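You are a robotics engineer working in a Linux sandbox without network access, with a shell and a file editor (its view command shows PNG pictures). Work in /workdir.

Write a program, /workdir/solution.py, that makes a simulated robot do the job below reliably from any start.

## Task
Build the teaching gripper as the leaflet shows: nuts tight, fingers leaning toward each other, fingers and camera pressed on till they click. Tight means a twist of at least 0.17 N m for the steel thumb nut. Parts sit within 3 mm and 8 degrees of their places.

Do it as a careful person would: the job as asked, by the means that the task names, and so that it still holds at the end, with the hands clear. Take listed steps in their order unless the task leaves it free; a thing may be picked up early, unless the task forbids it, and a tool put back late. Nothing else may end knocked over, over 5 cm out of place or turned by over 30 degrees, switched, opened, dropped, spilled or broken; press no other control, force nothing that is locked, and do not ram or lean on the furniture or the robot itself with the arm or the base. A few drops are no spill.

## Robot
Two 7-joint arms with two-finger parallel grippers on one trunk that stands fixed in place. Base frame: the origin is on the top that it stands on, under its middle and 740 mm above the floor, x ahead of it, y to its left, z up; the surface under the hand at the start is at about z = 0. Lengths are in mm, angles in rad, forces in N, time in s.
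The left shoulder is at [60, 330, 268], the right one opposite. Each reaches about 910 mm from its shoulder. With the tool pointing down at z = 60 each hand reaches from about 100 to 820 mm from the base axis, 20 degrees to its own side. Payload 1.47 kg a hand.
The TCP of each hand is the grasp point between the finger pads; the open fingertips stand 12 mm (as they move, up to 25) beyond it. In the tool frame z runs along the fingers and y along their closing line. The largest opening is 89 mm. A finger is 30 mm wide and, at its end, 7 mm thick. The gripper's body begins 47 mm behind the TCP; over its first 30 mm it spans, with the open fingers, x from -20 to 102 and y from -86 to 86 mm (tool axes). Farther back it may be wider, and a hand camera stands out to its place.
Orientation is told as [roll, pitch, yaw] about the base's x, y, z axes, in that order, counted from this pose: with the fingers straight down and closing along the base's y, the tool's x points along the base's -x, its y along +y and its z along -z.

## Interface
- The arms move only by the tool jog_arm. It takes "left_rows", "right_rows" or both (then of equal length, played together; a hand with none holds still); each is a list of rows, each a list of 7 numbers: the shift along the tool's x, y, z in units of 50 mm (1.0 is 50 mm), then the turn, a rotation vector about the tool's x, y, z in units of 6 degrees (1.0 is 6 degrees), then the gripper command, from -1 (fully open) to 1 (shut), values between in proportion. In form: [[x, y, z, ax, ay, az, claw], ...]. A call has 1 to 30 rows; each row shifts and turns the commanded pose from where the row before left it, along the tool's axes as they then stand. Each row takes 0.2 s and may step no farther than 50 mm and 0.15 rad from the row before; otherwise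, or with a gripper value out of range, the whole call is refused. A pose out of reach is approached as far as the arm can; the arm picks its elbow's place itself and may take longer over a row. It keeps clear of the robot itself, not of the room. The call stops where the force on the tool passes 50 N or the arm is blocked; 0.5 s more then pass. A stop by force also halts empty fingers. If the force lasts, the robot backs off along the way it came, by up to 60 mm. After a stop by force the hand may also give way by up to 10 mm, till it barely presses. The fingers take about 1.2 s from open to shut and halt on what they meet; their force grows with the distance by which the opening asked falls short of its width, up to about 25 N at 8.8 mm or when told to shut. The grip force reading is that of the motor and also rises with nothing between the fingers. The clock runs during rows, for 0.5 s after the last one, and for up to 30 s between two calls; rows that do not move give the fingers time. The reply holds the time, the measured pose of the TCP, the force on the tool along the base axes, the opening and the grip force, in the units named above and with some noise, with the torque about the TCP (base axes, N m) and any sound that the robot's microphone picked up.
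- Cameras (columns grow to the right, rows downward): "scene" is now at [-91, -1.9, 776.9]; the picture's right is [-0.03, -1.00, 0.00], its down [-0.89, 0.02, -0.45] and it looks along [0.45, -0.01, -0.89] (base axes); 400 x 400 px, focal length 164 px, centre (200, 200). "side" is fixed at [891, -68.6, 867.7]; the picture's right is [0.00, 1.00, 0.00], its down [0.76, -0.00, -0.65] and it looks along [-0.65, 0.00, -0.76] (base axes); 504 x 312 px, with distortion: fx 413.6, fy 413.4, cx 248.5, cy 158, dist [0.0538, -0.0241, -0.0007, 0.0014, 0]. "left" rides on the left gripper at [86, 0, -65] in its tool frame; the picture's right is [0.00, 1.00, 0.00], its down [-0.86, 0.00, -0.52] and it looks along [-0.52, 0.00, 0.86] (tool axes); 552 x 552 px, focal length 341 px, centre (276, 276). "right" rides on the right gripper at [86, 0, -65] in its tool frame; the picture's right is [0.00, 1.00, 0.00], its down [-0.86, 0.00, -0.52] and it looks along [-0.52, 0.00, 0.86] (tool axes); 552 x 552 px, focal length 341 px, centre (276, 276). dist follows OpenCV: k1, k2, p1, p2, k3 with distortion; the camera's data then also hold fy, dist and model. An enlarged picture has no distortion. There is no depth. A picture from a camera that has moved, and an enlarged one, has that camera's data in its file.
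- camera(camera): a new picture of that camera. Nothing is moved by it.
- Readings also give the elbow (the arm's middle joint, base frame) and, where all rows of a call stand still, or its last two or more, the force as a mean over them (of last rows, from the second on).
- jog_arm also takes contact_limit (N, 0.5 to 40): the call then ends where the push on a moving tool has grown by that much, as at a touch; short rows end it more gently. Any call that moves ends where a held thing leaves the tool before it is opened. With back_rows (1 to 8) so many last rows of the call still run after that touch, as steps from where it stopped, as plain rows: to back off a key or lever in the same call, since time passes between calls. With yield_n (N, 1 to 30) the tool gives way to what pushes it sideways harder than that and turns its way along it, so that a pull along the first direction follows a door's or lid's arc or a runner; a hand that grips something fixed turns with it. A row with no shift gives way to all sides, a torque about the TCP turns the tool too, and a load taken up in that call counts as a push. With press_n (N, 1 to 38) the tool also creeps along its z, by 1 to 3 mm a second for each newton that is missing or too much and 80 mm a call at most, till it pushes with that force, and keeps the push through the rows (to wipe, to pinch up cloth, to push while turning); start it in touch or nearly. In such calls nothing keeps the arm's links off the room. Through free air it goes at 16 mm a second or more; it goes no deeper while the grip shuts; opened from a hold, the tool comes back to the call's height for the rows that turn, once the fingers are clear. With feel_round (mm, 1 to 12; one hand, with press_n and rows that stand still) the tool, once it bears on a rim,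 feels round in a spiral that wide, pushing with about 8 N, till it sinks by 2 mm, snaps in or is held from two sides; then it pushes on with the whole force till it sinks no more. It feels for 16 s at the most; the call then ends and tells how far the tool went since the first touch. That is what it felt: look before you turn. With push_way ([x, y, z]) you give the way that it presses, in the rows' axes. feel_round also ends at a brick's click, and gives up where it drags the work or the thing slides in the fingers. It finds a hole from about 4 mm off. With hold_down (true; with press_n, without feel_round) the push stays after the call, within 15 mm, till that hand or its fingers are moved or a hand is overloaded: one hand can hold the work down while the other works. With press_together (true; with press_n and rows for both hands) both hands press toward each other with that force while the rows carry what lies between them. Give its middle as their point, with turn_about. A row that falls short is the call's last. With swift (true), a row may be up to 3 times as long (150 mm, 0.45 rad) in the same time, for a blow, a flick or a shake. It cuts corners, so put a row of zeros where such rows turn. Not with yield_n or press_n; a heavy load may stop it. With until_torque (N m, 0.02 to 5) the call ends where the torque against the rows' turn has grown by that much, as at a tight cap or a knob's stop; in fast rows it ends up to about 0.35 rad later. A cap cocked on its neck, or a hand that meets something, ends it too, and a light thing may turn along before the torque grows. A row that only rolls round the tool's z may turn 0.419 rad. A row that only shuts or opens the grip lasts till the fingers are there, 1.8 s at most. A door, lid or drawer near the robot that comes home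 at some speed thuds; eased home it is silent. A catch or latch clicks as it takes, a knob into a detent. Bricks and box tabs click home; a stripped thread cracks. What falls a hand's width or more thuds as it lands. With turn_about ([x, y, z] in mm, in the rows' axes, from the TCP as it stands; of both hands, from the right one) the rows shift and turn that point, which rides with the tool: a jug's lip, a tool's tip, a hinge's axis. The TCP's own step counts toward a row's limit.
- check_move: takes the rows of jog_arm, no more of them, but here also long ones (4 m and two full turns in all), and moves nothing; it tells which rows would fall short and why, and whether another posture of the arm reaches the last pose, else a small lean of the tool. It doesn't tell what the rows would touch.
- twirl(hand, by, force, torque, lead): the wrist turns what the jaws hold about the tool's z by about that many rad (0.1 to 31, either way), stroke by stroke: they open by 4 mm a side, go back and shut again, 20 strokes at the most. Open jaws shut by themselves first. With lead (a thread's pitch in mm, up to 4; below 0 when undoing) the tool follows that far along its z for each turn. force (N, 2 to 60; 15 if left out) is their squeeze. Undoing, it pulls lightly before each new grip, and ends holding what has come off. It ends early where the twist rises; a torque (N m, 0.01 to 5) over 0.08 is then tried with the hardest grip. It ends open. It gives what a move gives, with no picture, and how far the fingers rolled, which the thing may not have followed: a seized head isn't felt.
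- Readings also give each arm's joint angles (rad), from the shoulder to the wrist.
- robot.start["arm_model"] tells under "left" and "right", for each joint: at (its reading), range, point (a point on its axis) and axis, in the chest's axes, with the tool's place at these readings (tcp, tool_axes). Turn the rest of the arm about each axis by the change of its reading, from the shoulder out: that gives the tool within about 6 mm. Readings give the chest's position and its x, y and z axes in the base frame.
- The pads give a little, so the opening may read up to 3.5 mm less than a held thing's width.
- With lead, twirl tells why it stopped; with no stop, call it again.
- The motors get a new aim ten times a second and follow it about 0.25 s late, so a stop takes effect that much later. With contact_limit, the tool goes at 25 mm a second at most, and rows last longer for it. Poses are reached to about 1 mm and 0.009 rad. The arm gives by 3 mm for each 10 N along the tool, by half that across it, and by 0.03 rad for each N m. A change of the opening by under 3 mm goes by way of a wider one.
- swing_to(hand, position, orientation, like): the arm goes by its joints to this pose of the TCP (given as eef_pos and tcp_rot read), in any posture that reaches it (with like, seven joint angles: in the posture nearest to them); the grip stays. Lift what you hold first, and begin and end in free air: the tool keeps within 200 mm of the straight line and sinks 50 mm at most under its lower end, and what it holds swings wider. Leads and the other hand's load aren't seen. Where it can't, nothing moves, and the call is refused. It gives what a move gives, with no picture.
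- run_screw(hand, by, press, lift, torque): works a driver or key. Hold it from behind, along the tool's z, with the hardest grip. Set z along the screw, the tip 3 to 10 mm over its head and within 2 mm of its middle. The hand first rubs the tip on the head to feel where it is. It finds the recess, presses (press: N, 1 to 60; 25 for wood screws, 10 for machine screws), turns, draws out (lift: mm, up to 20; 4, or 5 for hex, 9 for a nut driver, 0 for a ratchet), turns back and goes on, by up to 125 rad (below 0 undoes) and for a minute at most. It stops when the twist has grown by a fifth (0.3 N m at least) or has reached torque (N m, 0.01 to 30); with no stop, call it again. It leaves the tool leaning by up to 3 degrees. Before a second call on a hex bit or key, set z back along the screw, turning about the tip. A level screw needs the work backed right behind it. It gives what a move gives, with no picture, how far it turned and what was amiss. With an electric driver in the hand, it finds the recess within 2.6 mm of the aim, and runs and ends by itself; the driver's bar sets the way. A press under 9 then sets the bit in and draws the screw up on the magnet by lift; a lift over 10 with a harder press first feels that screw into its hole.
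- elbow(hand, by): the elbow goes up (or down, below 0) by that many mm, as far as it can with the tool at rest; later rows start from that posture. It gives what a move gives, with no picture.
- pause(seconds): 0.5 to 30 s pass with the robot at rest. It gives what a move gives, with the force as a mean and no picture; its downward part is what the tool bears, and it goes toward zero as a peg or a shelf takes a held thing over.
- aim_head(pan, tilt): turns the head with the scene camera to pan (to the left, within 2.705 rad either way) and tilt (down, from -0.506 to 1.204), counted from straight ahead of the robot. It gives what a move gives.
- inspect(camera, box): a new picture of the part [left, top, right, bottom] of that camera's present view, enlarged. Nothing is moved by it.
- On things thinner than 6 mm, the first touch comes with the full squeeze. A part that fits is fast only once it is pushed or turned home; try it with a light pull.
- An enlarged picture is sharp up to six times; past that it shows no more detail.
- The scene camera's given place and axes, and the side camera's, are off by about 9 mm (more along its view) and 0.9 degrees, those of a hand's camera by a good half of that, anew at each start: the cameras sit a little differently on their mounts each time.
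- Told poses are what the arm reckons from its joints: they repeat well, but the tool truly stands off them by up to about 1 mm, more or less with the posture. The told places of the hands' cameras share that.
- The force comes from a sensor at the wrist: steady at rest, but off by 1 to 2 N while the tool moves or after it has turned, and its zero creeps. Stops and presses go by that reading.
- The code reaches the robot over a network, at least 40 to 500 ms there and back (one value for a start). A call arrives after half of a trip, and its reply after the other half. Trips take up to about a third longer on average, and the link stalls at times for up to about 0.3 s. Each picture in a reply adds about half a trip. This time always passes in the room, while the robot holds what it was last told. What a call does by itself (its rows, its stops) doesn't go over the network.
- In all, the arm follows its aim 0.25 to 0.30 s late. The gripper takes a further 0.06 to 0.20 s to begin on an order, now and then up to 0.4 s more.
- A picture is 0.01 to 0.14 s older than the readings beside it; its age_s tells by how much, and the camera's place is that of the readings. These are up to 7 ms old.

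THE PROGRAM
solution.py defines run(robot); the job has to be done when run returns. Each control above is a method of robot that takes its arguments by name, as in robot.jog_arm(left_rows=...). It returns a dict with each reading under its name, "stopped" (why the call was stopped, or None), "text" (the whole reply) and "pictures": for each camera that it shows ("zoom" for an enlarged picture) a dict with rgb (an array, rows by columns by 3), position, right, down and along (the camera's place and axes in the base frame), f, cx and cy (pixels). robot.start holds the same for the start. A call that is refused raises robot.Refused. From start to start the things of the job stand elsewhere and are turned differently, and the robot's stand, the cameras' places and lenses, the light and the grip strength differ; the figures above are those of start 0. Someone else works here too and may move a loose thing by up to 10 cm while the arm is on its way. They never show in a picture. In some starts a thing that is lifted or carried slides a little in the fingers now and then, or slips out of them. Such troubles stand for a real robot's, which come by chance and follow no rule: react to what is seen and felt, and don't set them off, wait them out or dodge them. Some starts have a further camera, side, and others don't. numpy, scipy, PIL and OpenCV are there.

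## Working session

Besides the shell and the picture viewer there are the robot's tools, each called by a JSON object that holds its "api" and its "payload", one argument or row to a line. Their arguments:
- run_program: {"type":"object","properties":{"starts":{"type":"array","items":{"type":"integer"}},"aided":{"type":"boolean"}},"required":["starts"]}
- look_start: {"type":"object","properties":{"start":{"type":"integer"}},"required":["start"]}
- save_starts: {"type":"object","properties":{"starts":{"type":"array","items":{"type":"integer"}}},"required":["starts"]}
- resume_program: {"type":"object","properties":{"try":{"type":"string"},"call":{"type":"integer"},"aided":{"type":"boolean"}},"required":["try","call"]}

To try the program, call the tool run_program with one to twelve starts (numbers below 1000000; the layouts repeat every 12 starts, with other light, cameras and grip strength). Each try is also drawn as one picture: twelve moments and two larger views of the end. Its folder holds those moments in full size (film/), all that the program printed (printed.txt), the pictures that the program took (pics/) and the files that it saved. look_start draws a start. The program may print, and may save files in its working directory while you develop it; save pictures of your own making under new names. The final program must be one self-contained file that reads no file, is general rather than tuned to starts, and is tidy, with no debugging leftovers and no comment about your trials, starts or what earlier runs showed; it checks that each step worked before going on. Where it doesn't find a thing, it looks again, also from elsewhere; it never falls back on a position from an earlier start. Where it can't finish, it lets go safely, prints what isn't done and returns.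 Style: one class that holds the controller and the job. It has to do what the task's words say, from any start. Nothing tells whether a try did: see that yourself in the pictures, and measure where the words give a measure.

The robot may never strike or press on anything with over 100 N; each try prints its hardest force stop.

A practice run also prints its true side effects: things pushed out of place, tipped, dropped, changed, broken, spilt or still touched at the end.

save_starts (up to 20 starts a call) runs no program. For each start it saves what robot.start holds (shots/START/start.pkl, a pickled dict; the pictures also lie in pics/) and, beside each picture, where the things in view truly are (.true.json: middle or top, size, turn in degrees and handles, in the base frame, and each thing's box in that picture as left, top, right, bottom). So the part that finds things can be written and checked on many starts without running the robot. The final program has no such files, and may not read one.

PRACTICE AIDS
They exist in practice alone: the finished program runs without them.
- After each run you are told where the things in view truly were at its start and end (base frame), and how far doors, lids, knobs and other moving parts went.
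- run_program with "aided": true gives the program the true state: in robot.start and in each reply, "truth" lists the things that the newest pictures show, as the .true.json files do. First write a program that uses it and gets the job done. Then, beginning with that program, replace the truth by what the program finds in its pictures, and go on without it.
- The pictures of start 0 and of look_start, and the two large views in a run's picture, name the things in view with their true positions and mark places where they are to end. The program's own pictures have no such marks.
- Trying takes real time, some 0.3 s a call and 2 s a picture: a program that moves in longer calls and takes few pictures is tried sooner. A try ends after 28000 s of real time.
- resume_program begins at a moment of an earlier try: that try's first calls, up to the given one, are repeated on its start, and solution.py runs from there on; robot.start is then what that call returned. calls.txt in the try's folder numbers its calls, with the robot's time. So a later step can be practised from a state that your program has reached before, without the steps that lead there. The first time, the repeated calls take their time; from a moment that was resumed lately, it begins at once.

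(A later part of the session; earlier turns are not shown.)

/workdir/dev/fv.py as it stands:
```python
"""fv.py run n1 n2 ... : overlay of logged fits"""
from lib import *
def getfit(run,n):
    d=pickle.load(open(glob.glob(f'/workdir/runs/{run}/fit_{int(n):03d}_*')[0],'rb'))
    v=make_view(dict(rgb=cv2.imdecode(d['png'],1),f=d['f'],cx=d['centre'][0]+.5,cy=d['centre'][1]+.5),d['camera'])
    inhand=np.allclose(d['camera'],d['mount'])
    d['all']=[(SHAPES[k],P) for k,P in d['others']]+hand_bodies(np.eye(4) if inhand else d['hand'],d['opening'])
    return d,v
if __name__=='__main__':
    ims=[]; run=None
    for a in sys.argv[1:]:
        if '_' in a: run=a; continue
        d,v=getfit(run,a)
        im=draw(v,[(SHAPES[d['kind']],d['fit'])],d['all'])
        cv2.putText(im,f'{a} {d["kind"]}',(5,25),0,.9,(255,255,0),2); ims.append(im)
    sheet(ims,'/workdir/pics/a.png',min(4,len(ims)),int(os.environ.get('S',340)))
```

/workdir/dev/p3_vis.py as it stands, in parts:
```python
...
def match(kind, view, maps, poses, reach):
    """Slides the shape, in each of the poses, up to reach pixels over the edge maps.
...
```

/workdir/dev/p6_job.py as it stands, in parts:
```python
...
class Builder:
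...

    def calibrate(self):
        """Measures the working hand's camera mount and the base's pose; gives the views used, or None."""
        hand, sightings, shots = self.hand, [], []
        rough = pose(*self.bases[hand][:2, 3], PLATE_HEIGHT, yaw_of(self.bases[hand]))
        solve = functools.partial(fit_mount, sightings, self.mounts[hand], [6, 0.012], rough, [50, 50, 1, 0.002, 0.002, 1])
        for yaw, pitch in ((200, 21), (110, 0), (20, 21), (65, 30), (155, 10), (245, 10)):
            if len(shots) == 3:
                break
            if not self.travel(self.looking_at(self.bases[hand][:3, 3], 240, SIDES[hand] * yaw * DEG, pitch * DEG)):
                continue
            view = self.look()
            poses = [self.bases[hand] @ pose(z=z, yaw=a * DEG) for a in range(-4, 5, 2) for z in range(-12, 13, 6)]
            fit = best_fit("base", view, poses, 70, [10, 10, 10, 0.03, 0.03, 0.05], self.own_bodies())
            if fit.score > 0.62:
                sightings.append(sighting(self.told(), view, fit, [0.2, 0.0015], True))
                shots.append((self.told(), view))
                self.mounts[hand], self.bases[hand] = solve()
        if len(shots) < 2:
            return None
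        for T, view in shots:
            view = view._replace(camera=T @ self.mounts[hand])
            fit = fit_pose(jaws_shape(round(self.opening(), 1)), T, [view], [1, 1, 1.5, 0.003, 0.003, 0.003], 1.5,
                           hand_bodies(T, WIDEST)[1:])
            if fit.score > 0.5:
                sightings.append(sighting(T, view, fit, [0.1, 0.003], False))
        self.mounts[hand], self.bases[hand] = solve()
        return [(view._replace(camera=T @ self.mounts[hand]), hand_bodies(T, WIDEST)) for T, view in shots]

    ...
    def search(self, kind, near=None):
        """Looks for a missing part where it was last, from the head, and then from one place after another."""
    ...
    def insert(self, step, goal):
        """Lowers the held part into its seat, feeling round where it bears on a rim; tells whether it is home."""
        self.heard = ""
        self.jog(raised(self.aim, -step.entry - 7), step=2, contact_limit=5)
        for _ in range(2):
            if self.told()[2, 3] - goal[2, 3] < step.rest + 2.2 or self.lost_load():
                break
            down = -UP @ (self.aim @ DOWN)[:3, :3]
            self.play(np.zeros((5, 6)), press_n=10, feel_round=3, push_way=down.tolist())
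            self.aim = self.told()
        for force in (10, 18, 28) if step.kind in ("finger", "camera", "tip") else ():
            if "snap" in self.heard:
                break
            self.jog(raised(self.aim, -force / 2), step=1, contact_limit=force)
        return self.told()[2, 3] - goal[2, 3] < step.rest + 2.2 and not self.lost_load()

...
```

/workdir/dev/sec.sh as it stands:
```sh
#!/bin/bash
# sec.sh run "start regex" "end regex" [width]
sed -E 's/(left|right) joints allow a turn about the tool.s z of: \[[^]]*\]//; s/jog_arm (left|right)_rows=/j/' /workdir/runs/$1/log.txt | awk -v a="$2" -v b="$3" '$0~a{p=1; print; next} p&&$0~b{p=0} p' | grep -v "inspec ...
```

{"api": "run_program", "payload": {
  "starts": [12,14,15,16,19,20,22,23],
  "aided": true
}}

```text
start 12: the program ran to its end; ended at 1875 s after 454 calls; force stops 0; side effects: none; picture: runs/011_start12/film.png
truly, at the start (base frame, mm): brass pinion middle [236.0, 118.0, 6.0], turned -108.0 degrees; toothed rack middle [250.0, 276.0, 20.0], turned -101.0 degrees; toothed rack middle [338.0, 283.0, 20.0], turned -75.0 degrees; spacer middle [219.0, -90.0, 7.0], turned -117.0 degrees; spacer middle [120.0, -188.0, 7.0], turned -117.0 degrees; spacer middle [397.0, -124.0, 7.0], turned -89.0 degrees; spacer middle [207.0, -229.0, 7.0], turned -99.0 degrees; slotted cover middle [469.0, -313.0, 19.0], turned -93.0 degrees; rubber tip middle [263.0, 14.0, 12.0], turned -63.0 degrees; rubber tip middle [210.0, 5.0, 12.0], turned -77.0 degrees; steel thumb nut middle [187.0, -294.0, 8.0], turned -122.0 degrees; steel thumb nut middle [194.0, -372.0, 8.0], turned -90.0 degrees; steel thumb nut middle [318.0, -266.0, 8.0], turned -79.0 degrees; steel thumb nut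 middle [275.0, -332.0, 8.0], turned -117.0 degrees; gripper finger middle [370.0, 154.0, 34.0], turned -64.0 degrees; gripper finger middle [415.0, 276.0, 34.0], turned -88.0 degrees
truly, at the end (base frame, mm): brass pinion middle [330.0, 0.0, 51.0], turned -55.0 degrees; toothed rack middle [344.0, 16.0, 65.0], turned 90.0 degrees; toothed rack middle [317.0, -18.0, 65.0], turned -90.0 degrees; spacer middle [357.0, 92.0, 51.0], turned -128.0 degrees; spacer middle [303.0, -93.0, 51.0], turned 91.0 degrees; spacer middle [304.0, 93.0, 51.0], turned 36.0 degrees; spacer middle [357.0, -93.0, 51.0], turned 144.0 degrees; slotted cover middle [330.0, 0.0, 60.0], turned -90.0 degrees; rubber tip middle [330.0, -42.0, 133.0], turned 89.0 degrees; rubber tip middle [331.0, 38.0, 133.0], turned 90.0 degrees; steel thumb nut middle [357.0, 93.0, 71.0], turned -118.0 degrees; steel thumb nut middle [303.0, 93.0, 71.0], turned -52.0 degrees; steel thumb nut middle [303.0, -93.0, 71.0], turned -101.0 degrees; steel thumb nut middle [357.0, -93.0, 71.0], turned -160.0 degrees; gripper finger middle [331.0, 48.0, 105.0], turned 90.0 degrees; gripper finger middle [330.0, -50.0, 105.0], turned -91.0 degrees
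built 17 t 1874.8 calls 454 cpu 199

start 14: the program ran to its end; ended at 1736 s after 428 calls; force stops 0; side effects: none; picture: runs/011_start14/film.png
truly, at the start (base frame, mm): brass pinion middle [277.0, 185.0, 6.0], turned -110.0 degrees; toothed rack middle [256.0, 327.0, 20.0], turned -74.0 degrees; toothed rack middle [365.0, 291.0, 20.0], turned -83.0 degrees; spacer middle [118.0, -107.0, 7.0], turned -72.0 degrees; spacer middle [271.0, -131.0, 7.0], turned -114.0 degrees; spacer middle [235.0, -181.0, 7.0], turned -74.0 degrees; spacer middle [215.0, -146.0, 7.0], turned -103.0 degrees; slotted cover middle [508.0, -280.0, 19.0], turned -111.0 degrees; rubber tip middle [230.0, 96.0, 12.0], turned -71.0 degrees; rubber tip middle [203.0, 13.0, 12.0], turned -67.0 degrees; steel thumb nut middle [213.0, -317.0, 8.0], turned -121.0 degrees; steel thumb nut middle [252.0, -395.0, 8.0], turned -68.0 degrees; steel thumb nut middle [361.0, -277.0, 8.0], turned -100.0 degrees; steel thumb nut middle [334.0, -339.0, 8.0], turned -77.0 degrees; gripper finger middle [313.0, 117.0, 34.0], turned -86.0 degrees; gripper finger middle [426.0, 275.0, 34.0], turned -116.0 degrees
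truly, at the end (base frame, mm): brass pinion middle [330.0, 0.0, 51.0], turned -109.0 degrees; toothed rack middle [317.0, -17.0, 65.0], turned -90.0 degrees; toothed rack middle [344.0, 15.0, 65.0], turned 90.0 degrees; spacer middle [357.0, -94.0, 51.0], turned -39.0 degrees; spacer middle [303.0, 92.0, 51.0], turned -76.0 degrees; spacer middle [357.0, 93.0, 51.0], turned -85.0 degrees; spacer middle [302.0, -93.0, 51.0], turned 67.0 degrees; slotted cover middle [330.0, 0.0, 60.0], turned -90.0 degrees; rubber tip middle [331.0, -41.0, 133.0], turned 90.0 degrees; rubber tip middle [331.0, 38.0, 133.0], turned 90.0 degrees; steel thumb nut middle [357.0, 93.0, 71.0], turned -115.0 degrees; steel thumb nut middle [303.0, 93.0, 71.0], turned -29.0 degrees; steel thumb nut middle [357.0, -93.0, 71.0], turned -88.0 degrees; steel thumb nut middle [303.0, -93.0, 71.0], turned -102.0 degrees; gripper finger middle [331.0, 47.0, 105.0], turned 90.0 degrees; gripper finger middle [330.0, -49.0, 105.0], turned -90.0 degrees
built 17 t 1735.5 calls 428 cpu 173

start 15: the program ran to its end; ended at 2196 s after 555 calls; force stops 1, the hardest at 50 N; side effects: none; picture: runs/011_start15/film.png
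truly, at the start (base frame, mm): brass pinion middle [354.0, 125.0, 6.0], turned -106.0 degrees; toothed rack middle [222.0, 185.0, 20.0], turned -64.0 degrees; toothed rack middle [365.0, 263.0, 20.0], turned -86.0 degrees; spacer middle [316.0, -244.0, 7.0], turned -57.0 degrees; spacer middle [176.0, -126.0, 7.0], turned -105.0 degrees; spacer middle [157.0, -48.0, 7.0], turned -117.0 degrees; spacer middle [308.0, -168.0, 7.0], turned -63.0 degrees; slotted cover middle [453.0, -287.0, 19.0], turned -76.0 degrees; rubber tip middle [265.0, 54.0, 12.0], turned -77.0 degrees; rubber tip middle [247.0, 95.0, 12.0], turned -125.0 degrees; steel thumb nut middle [181.0, -293.0, 8.0], turned -63.0 degrees; steel thumb nut middle [237.0, -267.0, 8.0], turned -62.0 degrees; steel thumb nut middle [277.0, -326.0, 8.0], turned -88.0 degrees; steel thumb nut middle [258.0, -384.0, 8.0], turned -79.0 degrees; gripper finger middle [497.0, 181.0, 34.0], turned -90.0 degrees; gripper finger middle [498.0, 283.0, 34.0], turned -103.0 degrees
truly, at the end (base frame, mm): brass pinion middle [330.0, 0.0, 51.0], turned 149.0 degrees; toothed rack middle [318.0, -17.0, 65.0], turned -90.0 degrees; toothed rack middle [344.0, 15.0, 65.0], turned 90.0 degrees; spacer middle [303.0, -93.0, 51.0], turned 8.0 degrees; spacer middle [303.0, 93.0, 51.0], turned -68.0 degrees; spacer middle [357.0, 93.0, 51.0], turned -119.0 degrees; spacer middle [356.0, -93.0, 51.0], turned -114.0 degrees; slotted cover middle [331.0, 0.0, 60.0], turned 90.0 degrees; rubber tip middle [265.0, 54.0, 12.0], turned -77.0 degrees; rubber tip middle [331.0, -41.0, 133.0], turned 90.0 degrees; steel thumb nut middle [303.0, 93.0, 71.0], turned -129.0 degrees; steel thumb nut middle [357.0, 93.0, 71.0],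 turned -113.0 degrees; steel thumb nut middle [357.0, -93.0, 71.0], turned -164.0 degrees; steel thumb nut middle [303.0, -93.0, 71.0], turned -118.0 degrees; gripper finger middle [330.0, -49.0, 105.0], turned -90.0 degrees; gripper finger middle [267.0, 184.0, 11.0], turned 91.0 degrees
built 15 t 2195.5 calls 555 cpu 301

start 16: the program ran to its end; ended at 2189 s after 474 calls; force stops 0; side effects: none; picture: runs/011_start16/film.png
truly, at the start (base frame, mm): brass pinion middle [223.0, 102.0, 6.0], turned -57.0 degrees; toothed rack middle [221.0, 266.0, 20.0], turned -87.0 degrees; toothed rack middle [295.0, 281.0, 20.0], turned -78.0 degrees; spacer middle [161.0, -172.0, 7.0], turned -108.0 degrees; spacer middle [85.0, -94.0, 7.0], turned -92.0 degrees; spacer middle [390.0, -38.0, 7.0], turned -91.0 degrees; spacer middle [269.0, -262.0, 7.0], turned -82.0 degrees; slotted cover middle [437.0, -306.0, 19.0], turned -98.0 degrees; rubber tip middle [167.0, -3.0, 12.0], turned -56.0 degrees; rubber tip middle [259.0, -66.0, 12.0], turned -110.0 degrees; steel thumb nut middle [199.0, -287.0, 8.0], turned -74.0 degrees; steel thumb nut middle [140.0, -239.0, 8.0], turned -92.0 degrees; steel thumb nut middle [349.0, -256.0, 8.0], turned -76.0 degrees; steel thumb nut middle [349.0, -316.0, 8.0], turned -85.0 degrees; gripper finger middle [435.0, 66.0, 34.0], turned -77.0 degrees; gripper finger middle [434.0, 201.0, 34.0], turned -119.0 degrees
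truly, at the end (base frame, mm): brass pinion middle [330.0, -1.0, 51.0], turned -32.0 degrees; toothed rack middle [343.0, 15.0, 65.0], turned 90.0 degrees; toothed rack middle [317.0, -17.0, 65.0], turned -90.0 degrees; spacer middle [303.0, -93.0, 51.0], turned 157.0 degrees; spacer middle [358.0, 93.0, 51.0], turned 83.0 degrees; spacer middle [304.0, 93.0, 51.0], turned 89.0 degrees; spacer middle [357.0, -93.0, 51.0], turned -85.0 degrees; slotted cover middle [331.0, 0.0, 60.0], turned -90.0 degrees; rubber tip middle [330.0, -41.0, 133.0], turned -90.0 degrees; rubber tip middle [331.0, 37.0, 133.0], turned 90.0 degrees; steel thumb nut middle [303.0, -93.0, 71.0], turned 172.0 degrees; steel thumb nut middle [303.0, 93.0, 71.0], turned 49.0 degrees; steel thumb nut middle [357.0, -93.0, 71.0], turned -92.0 degrees; steel thumb nut middle [357.0, 93.0, 71.0], turned -144.0 degrees; gripper finger middle [330.0, -49.0, 105.0], turned -90.0 degrees; gripper finger middle [331.0, 47.0, 105.0], turned 90.0 degrees
built 17 t 2188.5 calls 474 cpu 256

start 19: the program ran to its end; ended at 1177 s after 395 calls; force stops 0; side effects: none; picture: runs/011_start19/film.png
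truly, at the start (base frame, mm): brass pinion middle [241.0, 160.0, 6.0], turned -89.0 degrees; toothed rack middle [157.0, 198.0, 20.0], turned -82.0 degrees; toothed rack middle [340.0, 264.0, 20.0], turned -103.0 degrees; spacer middle [130.0, -119.0, 7.0], turned -86.0 degrees; spacer middle [334.0, -241.0, 7.0], turned -101.0 degrees; spacer middle [283.0, -149.0, 7.0], turned -84.0 degrees; spacer middle [195.0, -148.0, 7.0], turned -98.0 degrees; slotted cover middle [413.0, -252.0, 19.0], turned -93.0 degrees; rubber tip middle [225.0, -56.0, 12.0], turned -93.0 degrees; rubber tip middle [261.0, 11.0, 12.0], turned -94.0 degrees; steel thumb nut middle [141.0, -192.0, 8.0], turned -82.0 degrees; steel thumb nut middle [149.0, -348.0, 8.0], turned -75.0 degrees; steel thumb nut middle [270.0, -282.0, 8.0], turned -105.0 degrees; steel thumb nut middle [193.0, -280.0, 8.0], turned -54.0 degrees; gripper finger middle [465.0, 61.0, 34.0], turned -111.0 degrees; gripper finger middle [450.0, 198.0, 34.0], turned -79.0 degrees
truly, at the end (base frame, mm): brass pinion middle [330.0, -1.0, 51.0], turned 173.0 degrees; toothed rack middle [343.0, 14.0, 65.0], turned 90.0 degrees; toothed rack middle [318.0, -17.0, 65.0], turned -90.0 degrees; spacer middle [303.0, 92.0, 52.0], turned -58.0 degrees; spacer middle [357.0, -93.0, 51.0], turned -156.0 degrees; spacer middle [357.0, 93.0, 52.0], turned -98.0 degrees; spacer middle [303.0, -93.0, 51.0], turned -110.0 degrees; slotted cover middle [330.0, 0.0, 60.0], turned -90.0 degrees; rubber tip middle [331.0, 37.0, 133.0], turned 90.0 degrees; rubber tip middle [331.0, -40.0, 133.0], turned 90.0 degrees; steel thumb nut middle [141.0, -192.0, 8.0], turned -82.0 degrees; steel thumb nut middle [149.0, -348.0,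 8.0], turned -75.0 degrees; steel thumb nut middle [357.0, -93.0, 71.0], turned -112.0 degrees; steel thumb nut middle [303.0, -93.0, 71.0], turned -66.0 degrees; gripper finger middle [330.0, 46.0, 105.0], turned 90.0 degrees; gripper finger middle [330.0, -49.0, 105.0], turned -90.0 degrees
built 15 t 1177.1 calls 395 cpu 269

start 20: the program ran to its end; ended at 1726 s after 463 calls; force stops 1, the hardest at 50 N; side effects: none; picture: runs/011_start20/film.png
truly, at the start (base frame, mm): brass pinion middle [295.0, 75.0, 6.0], turned -114.0 degrees; toothed rack middle [100.0, 175.0, 20.0], turned -115.0 degrees; toothed rack middle [279.0, 206.0, 20.0], turned -107.0 degrees; spacer middle [164.0, -202.0, 7.0], turned -69.0 degrees; spacer middle [280.0, -234.0, 7.0], turned -98.0 degrees; spacer middle [109.0, -126.0, 7.0], turned -117.0 degrees; spacer middle [159.0, -266.0, 7.0], turned -62.0 degrees; slotted cover middle [439.0, -342.0, 19.0], turned -108.0 degrees; rubber tip middle [214.0, -95.0, 12.0], turned -68.0 degrees; rubber tip middle [202.0, 73.0, 12.0], turned -78.0 degrees; steel thumb nut middle [328.0, -259.0, 8.0], turned -60.0 degrees; steel thumb nut middle [326.0, -435.0, 8.0], turned -115.0 degrees; steel thumb nut middle [222.0, -339.0, 8.0], turned -74.0 degrees; steel thumb nut middle [265.0, -285.0, 8.0], turned -111.0 degrees; gripper finger middle [383.0, 150.0, 34.0], turned -109.0 degrees; gripper finger middle [342.0, 267.0, 34.0], turned -92.0 degrees
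truly, at the end (base frame, mm): brass pinion middle [280.0, -50.0, 51.0], turned 152.0 degrees; toothed rack middle [293.0, -34.0, 65.0], turned 90.0 degrees; toothed rack middle [267.0, -68.0, 65.0], turned -90.0 degrees; spacer middle [308.0, -143.0, 51.0], turned -174.0 degrees; spacer middle [253.0, -143.0, 51.0], turned 56.0 degrees; spacer middle [254.0, 43.0, 51.0], turned 9.0 degrees; spacer middle [307.0, 43.0, 51.0], turned -6.0 degrees; slotted cover middle [280.0, -50.0, 60.0], turned -90.0 degrees; rubber tip middle [281.0, -11.0, 133.0], turned 90.0 degrees; rubber tip middle [281.0, -91.0, 133.0], turned 90.0 degrees; steel thumb nut middle [307.0, -143.0, 71.0], turned -68.0 degrees; steel thumb nut middle [253.0, 43.0, 71.0], turned -131.0 degrees; steel thumb nut middle [307.0, 43.0, 71.0], turned -53.0 degrees; steel thumb nut middle [253.0, -143.0, 71.0], turned -107.0 degrees; gripper finger middle [280.0, -2.0, 105.0], turned 90.0 degrees; gripper finger middle [280.0, -100.0, 105.0], turned -90.0 degrees
built 17 t 1726.2 calls 463 cpu 232

start 22: the program ran to its end; ended at 1506 s after 455 calls; force stops 0; side effects: none; picture: runs/011_start22/film.png
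truly, at the start (base frame, mm): brass pinion middle [161.0, 143.0, 6.0], turned -114.0 degrees; toothed rack middle [237.0, 332.0, 20.0], turned -51.0 degrees; toothed rack middle [350.0, 280.0, 20.0], turned -128.0 degrees; spacer middle [219.0, -189.0, 7.0], turned -78.0 degrees; spacer middle [352.0, -116.0, 7.0], turned -86.0 degrees; spacer middle [392.0, -80.0, 7.0], turned -80.0 degrees; spacer middle [255.0, -227.0, 7.0], turned -82.0 degrees; slotted cover middle [439.0, -302.0, 19.0], turned -97.0 degrees; rubber tip middle [219.0, -79.0, 12.0], turned -57.0 degrees; rubber tip middle [282.0, -130.0, 12.0], turned -70.0 degrees; steel thumb nut middle [322.0, -209.0, 8.0], turned -105.0 degrees; steel thumb nut middle [160.0, -353.0, 8.0], turned -125.0 degrees; steel thumb nut middle [233.0, -304.0, 8.0], turned -73.0 degrees; steel thumb nut middle [316.0, -273.0, 8.0], turned -86.0 degrees; gripper finger middle [429.0, 203.0, 34.0], turned -78.0 degrees; gripper finger middle [342.0, 148.0, 34.0], turned -90.0 degrees
truly, at the end (base frame, mm): brass pinion middle [330.0, -1.0, 51.0], turned 142.0 degrees; toothed rack middle [317.0, -15.0, 65.0], turned -90.0 degrees; toothed rack middle [344.0, 13.0, 65.0], turned 90.0 degrees; spacer middle [303.0, -92.0, 51.0], turned 83.0 degrees; spacer middle [303.0, 93.0, 51.0], turned 75.0 degrees; spacer middle [357.0, 93.0, 51.0], turned 24.0 degrees; spacer middle [357.0, -94.0, 51.0], turned -70.0 degrees; slotted cover middle [330.0, -1.0, 60.0], turned -90.0 degrees; rubber tip middle [331.0, -38.0, 133.0], turned 90.0 degrees; rubber tip middle [331.0, 35.0, 133.0], turned 90.0 degrees; steel thumb nut middle [357.0, 93.0, 71.0], turned -100.0 degrees; steel thumb nut middle [303.0, 93.0, 71.0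], turned -116.0 degrees; steel thumb nut middle [303.0, -93.0, 71.0], turned -171.0 degrees; steel thumb nut middle [357.0, -93.0, 71.0], turned -94.0 degrees; gripper finger middle [331.0, 45.0, 105.0], turned 90.0 degrees; gripper finger middle [330.0, -47.0, 105.0], turned -90.0 degrees
built 17 t 1506.0 calls 455 cpu 204

start 23: the program ran to its end; ended at 1644 s after 463 calls; force stops 0; side effects: none; picture: runs/011_start23/film.png
truly, at the start (base frame, mm): brass pinion middle [224.0, 180.0, 6.0], turned -74.0 degrees; toothed rack middle [162.0, 278.0, 20.0], turned -79.0 degrees; toothed rack middle [359.0, 324.0, 20.0], turned -70.0 degrees; spacer middle [177.0, -144.0, 7.0], turned -107.0 degrees; spacer middle [274.0, -127.0, 7.0], turned -107.0 degrees; spacer middle [196.0, -47.0, 7.0], turned -118.0 degrees; spacer middle [381.0, -231.0, 7.0], turned -85.0 degrees; slotted cover middle [539.0, -239.0, 19.0], turned -60.0 degrees; rubber tip middle [310.0, 120.0, 12.0], turned -72.0 degrees; rubber tip middle [235.0, 31.0, 12.0], turned -96.0 degrees; steel thumb nut middle [377.0, -158.0, 8.0], turned -79.0 degrees; steel thumb nut middle [180.0, -333.0, 8.0], turned -101.0 degrees; steel thumb nut middle [323.0, -259.0, 8.0], turned -84.0 degrees; steel thumb nut middle [318.0, -386.0, 8.0], turned -98.0 degrees; gripper finger middle [429.0, 141.0, 34.0], turned -66.0 degrees; gripper finger middle [426.0, 198.0, 34.0], turned -81.0 degrees
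truly, at the end (base frame, mm): brass pinion middle [330.0, 0.0, 51.0], turned -159.0 degrees; toothed rack middle [343.0, 17.0, 65.0], turned 90.0 degrees; toothed rack middle [317.0, -17.0, 65.0], turned -90.0 degrees; spacer middle [357.0, -93.0, 51.0], turned -56.0 degrees; spacer middle [304.0, 93.0, 51.0], turned -37.0 degrees; spacer middle [357.0, 92.0, 51.0], turned -129.0 degrees; spacer middle [303.0, -93.0, 51.0], turned 9.0 degrees; slotted cover middle [330.0, 0.0, 60.0], turned 90.0 degrees; rubber tip middle [331.0, 40.0, 133.0], turned -90.0 degrees; rubber tip middle [331.0, -40.0, 133.0], turned 90.0 degrees; steel thumb nut middle [357.0, -93.0, 71.0], turned -145.0 degrees; steel thumb nut middle [357.0, 93.0, 71.0], turned -100.0 degrees; steel thumb nut middle [303.0, -93.0, 71.0], turned -75.0 degrees; steel thumb nut middle [303.0, 93.0, 71.0], turned -80.0 degrees; gripper finger middle [330.0, -49.0, 105.0], turned -90.0 degrees; gripper finger middle [330.0, 49.0, 105.0], turned 90.0 degrees
built 17 t 1643.6 calls 463 cpu 204
```

```bash
cd /workdir/dev; cat > an.py <<'E'
"""an.py glob : anomalies per run"""
import sys,glob,re
for d in sorted(glob.glob('/workdir/runs/'+sys.argv[1]),key=lambda d:int(d.split('start')[1])):
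    out=[]; step=''; last=''; call='0'; ev={}
    for l in open(d+'/log.txt'):
        l=l.strip(); e=None
        m=re.match(r'#(\d+)',l)
        if m: call=m[1]
        if l.startswith('>do_step'): step=l[9:].replace(' ','')+'@'+call
        if 'REFUSED' in l: e='refused'
        elif 'STOP:' in l and not re.search('touch$|torque asked|it sank and bears',l): e='STOP#'+call+l.split('STOP:')[1][:70]
        elif 'feel_round' in l: e='feel'
        elif re.match(r'<\w+ False',l): e=l.split()[0][1:]+'!'
        elif l.startswith(('>search','>set_down','>recover')): e=l.split()[0][1:]+'#'+call
        elif l.startswith('<plan (None'): e='noplan'
        elif l.startswith('Traceback'): e='CRASH'
        elif l.startswith('FIT') and 'calibrate' not in l:
            sc,seen=map(float,re.search(r'sc (\S+) seen (\S+)',l).groups()); mv=[float(x) for x in re.findall(r'-?\d+\.\d*(?:e.\d+)?',l.split('moved')[1])]
            if sc<.5 or max(map(abs,mv[:3]))>2.5: e='%s:%s sc%.2f seen%.2f mv%.1f'%(l.split()[0],l.split()[1],sc,seen,max(map(abs,mv[:3])))
        m=re.search(r'heard: ([a-z, ]*)',l)
        if m and not (m[1].strip()=='snap' and step[:3] in('fin','cam')): ev.setdefault(step,[]).append('heard '+m[1].strip()+'#'+call)
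        if e: ev.setdefault(step,[]).append(e)
    print('==',d.split('/')[-1],'feel:',' '.join(k.split('@')[0] for k,v in ev.items() if v==['feel']))
    for k,v in ev.items():
        if v!=['feel']: print('  ',k,'; '.join(f'{e} x{v.count(e)}' if v.count(e)>1 else e for e in dict.fromkeys(v))[:int(sys.argv[2]) if len(sys.argv)>2 else 420])
E
python an.py '011*'
```

```text
== 011_start12 feel: rack1 spacer3
   rack2@72 refused x2; travel! x2; feel
   spacer1@102 refused; travel!; feel
   spacer2@132 travel!
   nut3@278 FIT59:measure_held sc0.45 seen0.75 mv0.3; feel; FIT61:finish sc0.21 seen1.00 mv1.0
   nut4@307 FIT64:measure_held sc0.45 seen0.76 mv0.3
   tip2@405 noplan; FIT85:measure_support sc0.86 seen0.96 mv2.6
   camera@429 refused
== 011_start14 feel: spacer1 spacer2 spacer3 spacer4 nut2
   cover@192 FIT45:measure_support sc0.00 seen0.00 mv0.0
   nut4@285 feel; FIT66:finish sc0.25 seen1.00 mv0.7
== 011_start15 feel: spacer1 spacer2 spacer3 spacer4 nut2
   pinion@24 search#24
   rack2@82 FIT17:pick sc0.06 seen0.91 mv1.6; pick!
   nut1@221 STOP#231row 1 : the held thing left the tool; search#232; still_holds! x2; pick! x2; refused; STOP#247row 8 : the held thing left the tool; search#249; travel! x2; feel
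   nut3@318 tighten!
   nut4@348 travel! x3; feel; STOP#384the arm has no room for the strokes; tighten!; FIT71:finish sc0.68 seen1.00 mv2.6
   finger2@408 STOP#419stopped : the held thing left the tool; travel! x6; search#421; still_holds!; place! x2; pick! x5; refused x8; set_down#467; do_step!
   tip1@492 STOP#494stopped : the force on the tool passed its limit at 50 N (the readings; travel! x5; park!; refused x12
== 011_start16 feel: spacer1 nut3
   rack2@66 refused x3; travel! x2
   spacer3@139 refused x3; travel! x2; set_down#157; place!
   nut1@236 tighten!
   nut2@260 refused x9; travel! x3; FIT54:pick sc0.09 seen1.00 mv0.4; pick!; tighten!
   nut4@327 tighten!
   tip2@424 noplan
== 011_start19 feel: rack1 spacer1 spacer3 nut2
   nut3@270 do_step!
   nut4@271 do_step!
   tip2@344 noplan
== 011_start20 feel: spacer3 nut2 nut3
   pinion@24 search#24
   spacer1@102 STOP#104stopped : the force on the tool passed its limit at 50 N (the readings; travel!
   spacer4@176 noplan; feel
   tip2@406 FIT85:measure_support sc0.87 seen0.93 mv2.8
== 011_start22 feel: spacer3
   rack1@48 pick!
   nut2@247 FIT56:measure_held sc0.12 seen0.73 mv0.1; feel
   nut4@302 refused; travel!
   camera@427 feel; refused
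== 011_start23 feel: spacer1 spacer2 spacer4
   rack2@69 refused x6; travel! x5; pick!
   cover@206 FIT45:measure_support sc0.00 seen0.00 mv0.0
   nut3@275 FIT59:measure_held sc0.24 seen0.76 mv0.2; feel
   nut4@304 FIT62:pick sc0.03 seen1.00 mv0.4; pick!; feel
```

```bash
cd /workdir/dev; ./sec.sh 011_start20 "#100 " "#107 " 200 | grep -v "^>plan\|truth\|FIT"; echo; ./sec.sh 011_start15 "#491 " "#496 " 200| grep -v "^>plan"; grep -B1 "#104 " ../runs/011_start20/log.txt | head -1; grep -B3 "#494 " ../runs/011_start15/log.txt | grep travel; grep "find_leaflet F" ../runs/011_start{15,20}/log.txt; grep "#9[0-9] swing" ../runs/011_start20/log.txt | cut -c1-150; grep "#4[89][0-9] swing" ../runs/011_start15/log.txt | cut -c1-150
```

```text
#100 j3 t244 [277.7, -0.5, 83.8] [ -0.1 -14.9   0.2] F[0.29, -0.15, 0.12] M[0.03, 0.07, 0.01] op 23.9 gf 0.0 
#101 j7 t246 [258.2, -0.8, 155.9] [  0.  -14.9   0.2] F[0.3, -0.4, -0.1] M[0.07, 0.03, 0.02] op 23.9 gf 0.1 
<finish True 
<place True 
<do_step True cpu 8
>do_step spacer 1
>fetch spacer 1
<plan (Plan(4.7 left g[2.4 0.0 31.1 0.0 15.0 0.0] w16 pick[164.9 -200.9 30.3 -0.0 15.1 64.6] place[306.3 -141.0 74.9 -0.0 15.0 105.4]), True) cpu 5
#103 swing_to like=[-0.91, -0.46, -0.26, 2.17, -0.12, 1.42, -2.0] t255 [170.6, -659.5, 329.7] [  -0.1    0.1 -130.1] F[0.5, -0.2, -0.6] M[0.04, 0.07, 0.01] op 23.9 gf 0.1 
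#104 swing_to like=[1.02, 0.08, 0.34, 2.46, 0.07, 0.26, -0.2] t258 [272.6, 64.3, 70.1] [ -3.1 -14.8  90. ] F[0.6, 1.7, 1.8] M[0.2, 0.03, 0.03] op 23.9 gf 0.2 stops so far: 1, the hardest at 50 N  STOP
<travel False 
#105 j5 t260 [274.9, 64.1, 131.0] [ -3.1 -14.4  90.2] F[0.0, -1.2, -0.3] M[0.2, 0.01, 0.0] op 23.9 gf 0.0 stops so far: 1, the hardest at 50 N
#106 swing_to like=[0.88, 0.11, 0.38, 2.31, 0.42, 0.51, -1.1] t262 [185.5, -153.1, 130.3] [ 0.2 19.6 64.5] F[-0.2, -0.7, 0.3] M[0.13, -0.01, -0.02] op 23.9 gf 0.1 stops so far: 1, the hardest at 50 N

#491 swing_to like=[-0.11, -1.18, 0.69, 2.63, -2.64, -1.07, 0.25] t2084 [198.0, 174.2, 236.2] [ -0.1 -30.8   0.8] F[-0.1, 0.1, 0.1] M[-0.02, -0.02, -0.01] op 31.6 gf 0.0 
#492 j10 t2087 [198.3, 174.8, 111.7] [ -0.1 -30.8   0.8] F[-0.2, -0.1, 0.1] M[0.01, -0.03, 0.01] op 31.6 gf 0.1 left hand out of reach, approached as far as the arm can: row 8 (row 8: the arm would me
<travel False 
<pick False 
<fetch None cpu 11
<do_step False cpu 73
>do_step tip 1
>fetch tip 1
<plan (Plan(2.1 right g[0.0 0.0 29.4 0.0 0.0 0.0] w17 pick[246.2 94.9 28.7 0.0 0.0 -35.0] place[329.9 -37.3 149.2 0.0 0.1 179.7]), True) 
#493 j3 t2090 [227.8, 175.1, 131.7] [ -0.1 -30.7   0.8] F[-0.1, 0.1, -0.3] M[-0.02, -0.05, -0.02] op 31.6 gf 0.1 
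#494 swing_to like=[-0.91, -0.46, -0.26, 2.17, -0.12, 1.42, -2.0] t2093 [322.7, 59.8, 119.8] [-47.3 -20.4  75.2] F[0.1, -0.1, -0.1] M[0.0, -0.02, -0.01] op 31.6 gf 0.1 stops so far: 1, the hardest at 
<travel False 
<park False 
#495 swing_to {'like': [0.76, 0.07, 0.33, 2.2, 0.08, 0.86, -1.5]} REFUSED it found no way there; nothing moved
    >travel [157.7 -148.7 112.7 -0.0 20.0 94.6]
      >travel [170.3 660.0 330.0 0.0 0.0 130.0]
../runs/011_start15/log.txt:  <find_leaflet Fit([522.2 63.2 -3.4 -0.0 0.2 -2.7] sc 0.75 seen 1.00 n 597) 
../runs/011_start15/log.txt:  <find_leaflet Fit([534.9 70.9 0.1 -0.0 0.1 -1.5] sc 0.75 seen 1.00 n 597) 
../runs/011_start20/log.txt:  <find_leaflet Fit([419.8 26.2 -4.2 0.0 0.0 -3.2] sc 0.73 seen 1.00 n 597) 
../runs/011_start20/log.txt:  <find_leaflet Fit([439.8 21.6 1.7 -0.0 0.2 -3.3] sc 0.74 seen 1.00 n 597) 
      #92 swing_to like=[0.76, -0.25, 0.32, 2.55, -0.24, 0.71, -1.9] t232 [277.5, -0.4, 158.0] [ -0.1 -14.9   0.3] F[0.0, 0.0, 0.1] M[0.0, 0.02, -0.02
        #482 swing_to like=[-0.91, -0.46, -0.26, 2.17, -0.12, 1.42, -2.0] t2049 [170.4, 660.1, 329.9] [  0.   -0.2 129.9] F[0.4, 0.0, -0.1] M[0.01, 0.
      #483 swing_to like=[1.09, 0.28, 0.17, 1.87, -0.15, 0.96, 1.25] t2054 [252.4, 178.9, 169.8] [   0.     5.1 -175.5] F[0.3, 0.1, 0.5] M[-0.03, 0.04
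        #485 swing_to like=[-0.91, -0.46, -0.26, 2.17, -0.12, 1.42, -2.0] t2069 [169.6, -660.2, 330.0] [  -0.1    0.1 -130.1] F[0.4, 0.5, 0.0] M[-0.1,
      #486 swing_to like=[0.49, -0.62, -0.0, 2.78, 0.09, 1.04, -2.15] t2072 [286.2, 191.4, 163.8] [ 0.1  4.9 30.9] F[-0.1, 0.1, -0.1] M[0.02, -0.04, 0
        #488 swing_to {'like': [-0.17, -0.9, 1.1, 2.91, -2.27, -0.49, 0.15]} REFUSED it found no way there; nothing moved
        #489 swing_to {'like': [-0.04, -1.15, 0.87, 2.81, -2.5, -0.86, 0.3]} REFUSED it found no way there; nothing moved
        #491 swing_to like=[-0.11, -1.18, 0.69, 2.63, -2.64, -1.07, 0.25] t2084 [198.0, 174.2, 236.2] [ -0.1 -30.8   0.8] F[-0.1, 0.1, 0.1] M[-0.02, -
        #494 swing_to like=[-0.91, -0.46, -0.26, 2.17, -0.12, 1.42, -2.0] t2093 [322.7, 59.8, 119.8] [-47.3 -20.4  75.2] F[0.1, -0.1, -0.1] M[0.0, -0.
      #495 swing_to {'like': [0.76, 0.07, 0.33, 2.2, 0.08, 0.86, -1.5]} REFUSED it found no way there; nothing moved
      #496 swing_to {'like': [1.05, -0.03, 0.02, 2.07, 0.1, 1.09, -1.5]} REFUSED it found no way there; nothing moved
      #497 swing_to {'like': [0.71, -0.07, 0.35, 1.88, 0.11, 1.32, -1.5]} REFUSED it found no way there; nothing moved
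      #498 swing_to {'like': [0.88, 0.13, 0.22, 2.12, 0.07, 0.93, -2.0]} REFUSED it found no way there; nothing moved
      #499 swing_to {'like': [0.91, 0.04, 0.18, 1.99, 0.08, 1.15, -2.0]} REFUSED it found no way there; nothing moved
```

```bash
cd /workdir/dev; ./sec.sh 011_start15 "#229 " "#236 " 190 | grep -v "^>plan\|truth"; ./sec.sh 011_start15 "#245 " "#250 " 190;  ./sec.sh 011_start15 "#416 " "#422 " 190 | uniq; grep -h "^\(235\|252\|253\|424\|423\) " ../runs/011_start15/truth.txt | grep -o "^[0-9]* \|('steel[^)]*)\|('gripper f[^)]*)" | tr '\n' ' '
```

```text
#229 j3 t527 [244.6, -264.5, 30.5] [   0.2  -21.9 -163.8] F[0.08, -0.03, 0.08] M[-0.01, -0.02, 0.0] op 23.6 gf 28.0 
#230 j8 t529 [266.4, -258.3, 88.0] [   0.1  -21.8 -163.9] F[0.1, 0.0, -0.4] M[-0.01, 0.04, -0.01] op 7.6 gf 1.6 
#231 j2 t530 [266.2, -258.3, 87.8] [   0.1  -21.9 -163.8] F[-0.01, 0.04, -0.4] M[-0.02, 0.02, 0.0] op 0.0 gf 22.6   STOP:row 1 : the held thing left the tool
#232 j3 t532 [266.3, -258.3, 87.8] [   0.2  -21.9 -163.9] F[0.05, 0.01, -0.19] M[-0.01, 0.03, -0.01] op 88.8 gf 0.1 
>search nut [ 266.3 -258.3   87.8]
#233 swing_to like=[-0.31, -1.2, -0.05, 2.94, 0.32, 1.4, -1.6] t536 [249.0, -313.7, 209.4] [  -0.1   21.2 -110.3] F[1.6, -1.0, -2.2] M[0.25, 0.2, 0.11] op 88.8 gf 0.2 
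<search True 
LOOSE [('nut', 182, -293), ('nut', 278, -326), ('camera', 452, 88), ('finger', 498, 283), ('finger', 497, 181), ('tip', 248, 95), ('tip', 266, 54), ('finger', 497, 274), ('tip', 493, 175), (
<still_holds False 
<pick False 
<fetch None cpu 11
>fetch nut 1
<plan (Plan(4.1 right g[-3.7 0.0 32.5 0.0 -30.0 0.0] w24 pick[185.4 -292.0 32.5 -0.0 -30.0 -165.9] place[360.6 -91.3 95.0 0.0 -29.9 -149.9]), True) cpu 5
#235 swing_to {'like': [-0.67, -1.53, 0.83, 2.96, 0.7, 1.78, -0.8]} REFUSED it found no way there; nothing moved
#245 j10 contact_limit=8 t562 [187.5, -292.6, 30.9] [  -0.2  -30.  -167.1] F[0.1, -0.1, 0.1] M[0.01, 0.01, -0.01] op 34.8 gf 0.1 
#246 j3 t564 [187.7, -292.6, 30.5] [  -0.2  -30.  -167.1] F[-0.16, -0.02, 0.01] M[0.01, -0.03, 0.0] op 23.2 gf 28.2 
#247 j8 t567 [214.2, -286.4, 80.0] [  -0.2  -29.9 -167.1] F[0.0, 0.1, 0.2] M[-0.02, -0.01, 0.01] op 0.0 gf 22.2   STOP:row 8 : the held thing left the tool
#248 j2 t568 [214.0, -286.4, 80.0] [  -0.2  -30.  -167.1] F[0.06, 0.16, 0.17] M[-0.03, 0.0, 0.02] op 0.0 gf 22.6 
#249 j3 t570 [214.0, -286.4, 79.9] [  -0.2  -30.  -167.1] F[0.09, 0.14, 0.19] M[-0.01, 0.02, 0.0] op 88.8 gf 0.1 
>search nut [ 214.  -286.4   79.9]
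#416 j3 t1839 [496.6, 279.3, 27.7] [-0.1  0.3 76.7] F[-0.05, -0.34, 0.09] M[0.06, 0.01, 0.0] op 22.0 gf 28.2 
#417 j7 t1842 [496.8, 279.6, 89.9] [-0.1  0.3 76.7] F[-0.4, -0.4, -0.3] M[0.06, -0.06, -0.01] op 22.0 gf 27.8 
#418 j2 t1843 [496.7, 279.5, 89.6] [-0.1  0.3 76.7] F[-0.29, -0.29, -0.29] M[0.03, -0.05, -0.01] op 22.0 gf 28.0 
<pick True 
<fetch Plan(1.8 left g[0.0 0.0 27.4 0.0 0.0 90.0] w22 pick[497.3 279.6 27.6 0.0 0.0 77.1] place[330.5 49.7 97.2 0.1 -0.0 -90.3]) cpu 6
>place finger 2 Plan(1.8 left g[0.0 0.0 27.4 0.0 0.0 90.0] w22 pick[497.3 279.6 27.6 0.0 0.0 77.1] place[330.5 49.7 97.2 0.1 -0.0 -90.3])
#419 swing_to like=[0.35, -0.14, 0.45, 2.48, 0.09, 0.8, 2.3] t1848 [376.5, 84.2, 126.5] [   0.     0.1 -130.8] F[0.5, -0.7, -0.1] M[0.12, 0.07, -0.01] op 0.0 gf 22.4   STOP:stopped : the hel
<travel False 
#420 j2 t1849 [376.9, 84.4, 126.7] [   0.     0.  -130.8] F[0.19, -0.48, -0.06] M[0.06, 0.02, -0.01] op 0.0 gf 22.4 
#421 j3 t1851 [376.9, 84.4, 126.5] [   0.     0.1 -130.8] F[0.11, -0.5, -0.12] M[0.07, 0.0, -0.01] op 88.8 gf 0.0 
>search finger [376.9  84.4 126.5]
252  ('steel thumb nut', [189.0, -293.0, 8.0], -62.0, 0) ('steel thumb nut', [260.0, -260.0, 8.0], -60.0, 0) ('steel thumb nut', [277.0, -326.0, 8.0], -88.0, 0) ('steel thumb nut', [258.0, -384.0, 8.0], -79.0, 0) ('gripper finger', [497.0, 181.0, 34.0], -90.0, 0) ('gripper finger', [498.0, 283.0, 34.0], -103.0, 0) 253  ('steel thumb nut', [189.0, -293.0, 8.0], -62.0, 0) ('steel thumb nut', [260.0, -260.0, 8.0], -60.0, 0) ('steel thumb nut', [277.0, -326.0, 8.0], -88.0, 0) ('steel thumb nut', [258.0, -384.0, 8.0], -79.0, 0) ('gripper finger', [497.0, 181.0, 34.0], -90.0, 0) ('gripper finger', [498.0, 283.0, 34.0], -103.0, 0) 423  ('steel thumb nut', [303.0, 93.0, 71.0], -129.0, 0) ('steel thumb nut',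 [357.0, 93.0, 71.0], -113.0, 0) ('steel thumb nut', [357.0, -93.0, 71.0], -164.0, 0) ('steel thumb nut', [303.0, -93.0, 71.0], -118.0, 0) ('gripper finger', [330.0, -47.0, 105.0], -90.0, 0) ('gripper finger', [296.0, 185.0, 11.0], 95.0, 92) 424  ('steel thumb nut', [303.0, 93.0, 71.0], -129.0, 0) ('steel thumb nut', [357.0, 93.0, 71.0], -113.0, 0) ('steel thumb nut', [357.0, -93.0, 71.0], -164.0, 0) ('steel thumb nut', [303.0, -93.0, 71.0], -118.0, 0) ('gripper finger', [330.0, -47.0, 105.0], -90.0, 0) ('gripper finger', [296.0, 185.0, 11.0], 95.0, 92) 
```

```bash
cd /workdir/dev; for r in 12 15 16 19 22; do echo "== $r"; grep "twirl\|>tighten" ../runs/011_start$r/log.txt | sed -E 's/.*>tighten (.*)/\n\1:/; s/.*twirl.* t[0-9]+ \[[^,]*,[^,]*, ([^]]*)\].*rolled: ([0-9.]*) \| strokes: ([0-9]*)(.*)/ z\1 r\2 s\3\4;/; s/the twist at the wrist rose to the torque asked for/OK/; s/\| stops so far.*N//' | tr -d '\n' | sed 's/nut/\nnut/g' | cut -c1-200; echo; done; S=300 python fv.py 011_start12 59 61 011_start14 66 011_start22 56 011_start23 59 011_start15 71 011_start12 85 011_start22 12
```

```text
== 12

nut 1: z95.5 r17.453 s7; z93.4 r15.708 s6; z91.9 r12.566 s7; z91.2 r5.742 s7; z89.5 r3.194 s4  STOP:OK;
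nut 2: z94.7 r18.85 s7; z92.3 r15.708 s6; z91.5 r3.194 s4  STOP:OK;
nut 3: z96.0 r18.326 s7; z94.4 r15.708 s6; z92.9 r9.215 s8; z91.3 r10.489 s8; z89.6 r3.194 s4  STOP:OK;
nut 4: z97.0 r18.151 s7; z94.6 r15.708 s6; z92.6 r8.657 s8  STOP:OK;

== 15

nut 1: z91.8 r18.151 s7; z89.2 r15.708 s6; z88.9 r9.687 s9; z88.3 r6.877 s6  STOP:OK;
nut 2: z92.8 r17.453 s7; z89.4 r16.406 s6; z88.3 r4.171 s4  STOP:OK;
nut 3: z94.3 r18.85 s7; z90.1 r15.708 s6; z89.4 r8.186 s7; z88.4 r8.57 s9; z88.5 r12.566 s8;
nut 4: z93.9 r19.373 s7; z90.6 r15.708 s6; z89.2 r4.206 s8  STOP:the arm has no room for the strokes;

== 16

nut 1: z97.7 r18.326 s7; z95.6 r15.708 s6; z93.0 r11.327 s6; z90.0 r14.835 s6; z89.4 r10.35 s7;
nut 2: z95.5 r18.326 s7; z92.1 r16.406 s6; z88.9 r11.746 s8; z88.7 r9.687 s8; z88.7 r10.332 s11;
nut 3: z91.5 r17.802 s7; z88.9 r15.708 s6; z89.2 r4.66 s4  STOP:OK;
nut 4: z96.9 r20.42 s7; z94.8 r15.533 s6; z92.6 r12.671 s7; z92.2 r7.47 s7; z89.3 r12.514 s7;

== 19

nut 1: z95.3 r19.024 s7; z93.1 r15.708 s6; z92.5 r3.176 s4  STOP:OK;
nut 2: z95.6 r18.326 s7; z92.7 r16.406 s6; z88.9 r7.924 s7  STOP:OK;

== 22

nut 1: z95.3 r19.024 s7; z93.5 r15.708 s6; z93.2 r3.578 s5  STOP:OK;
nut 2: z93.9 r18.85 s7; z92.1 r18.518 s8  STOP:OK;
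nut 3: z94.7 r18.675 s7; z91.6 r15.533 s6; z91.0 r3.63 s4  STOP:OK;
nut 4: z94.8 r17.628 s7; z92.8 r18.85 s7; z92.3 r1.501 s3  STOP:OK;
```

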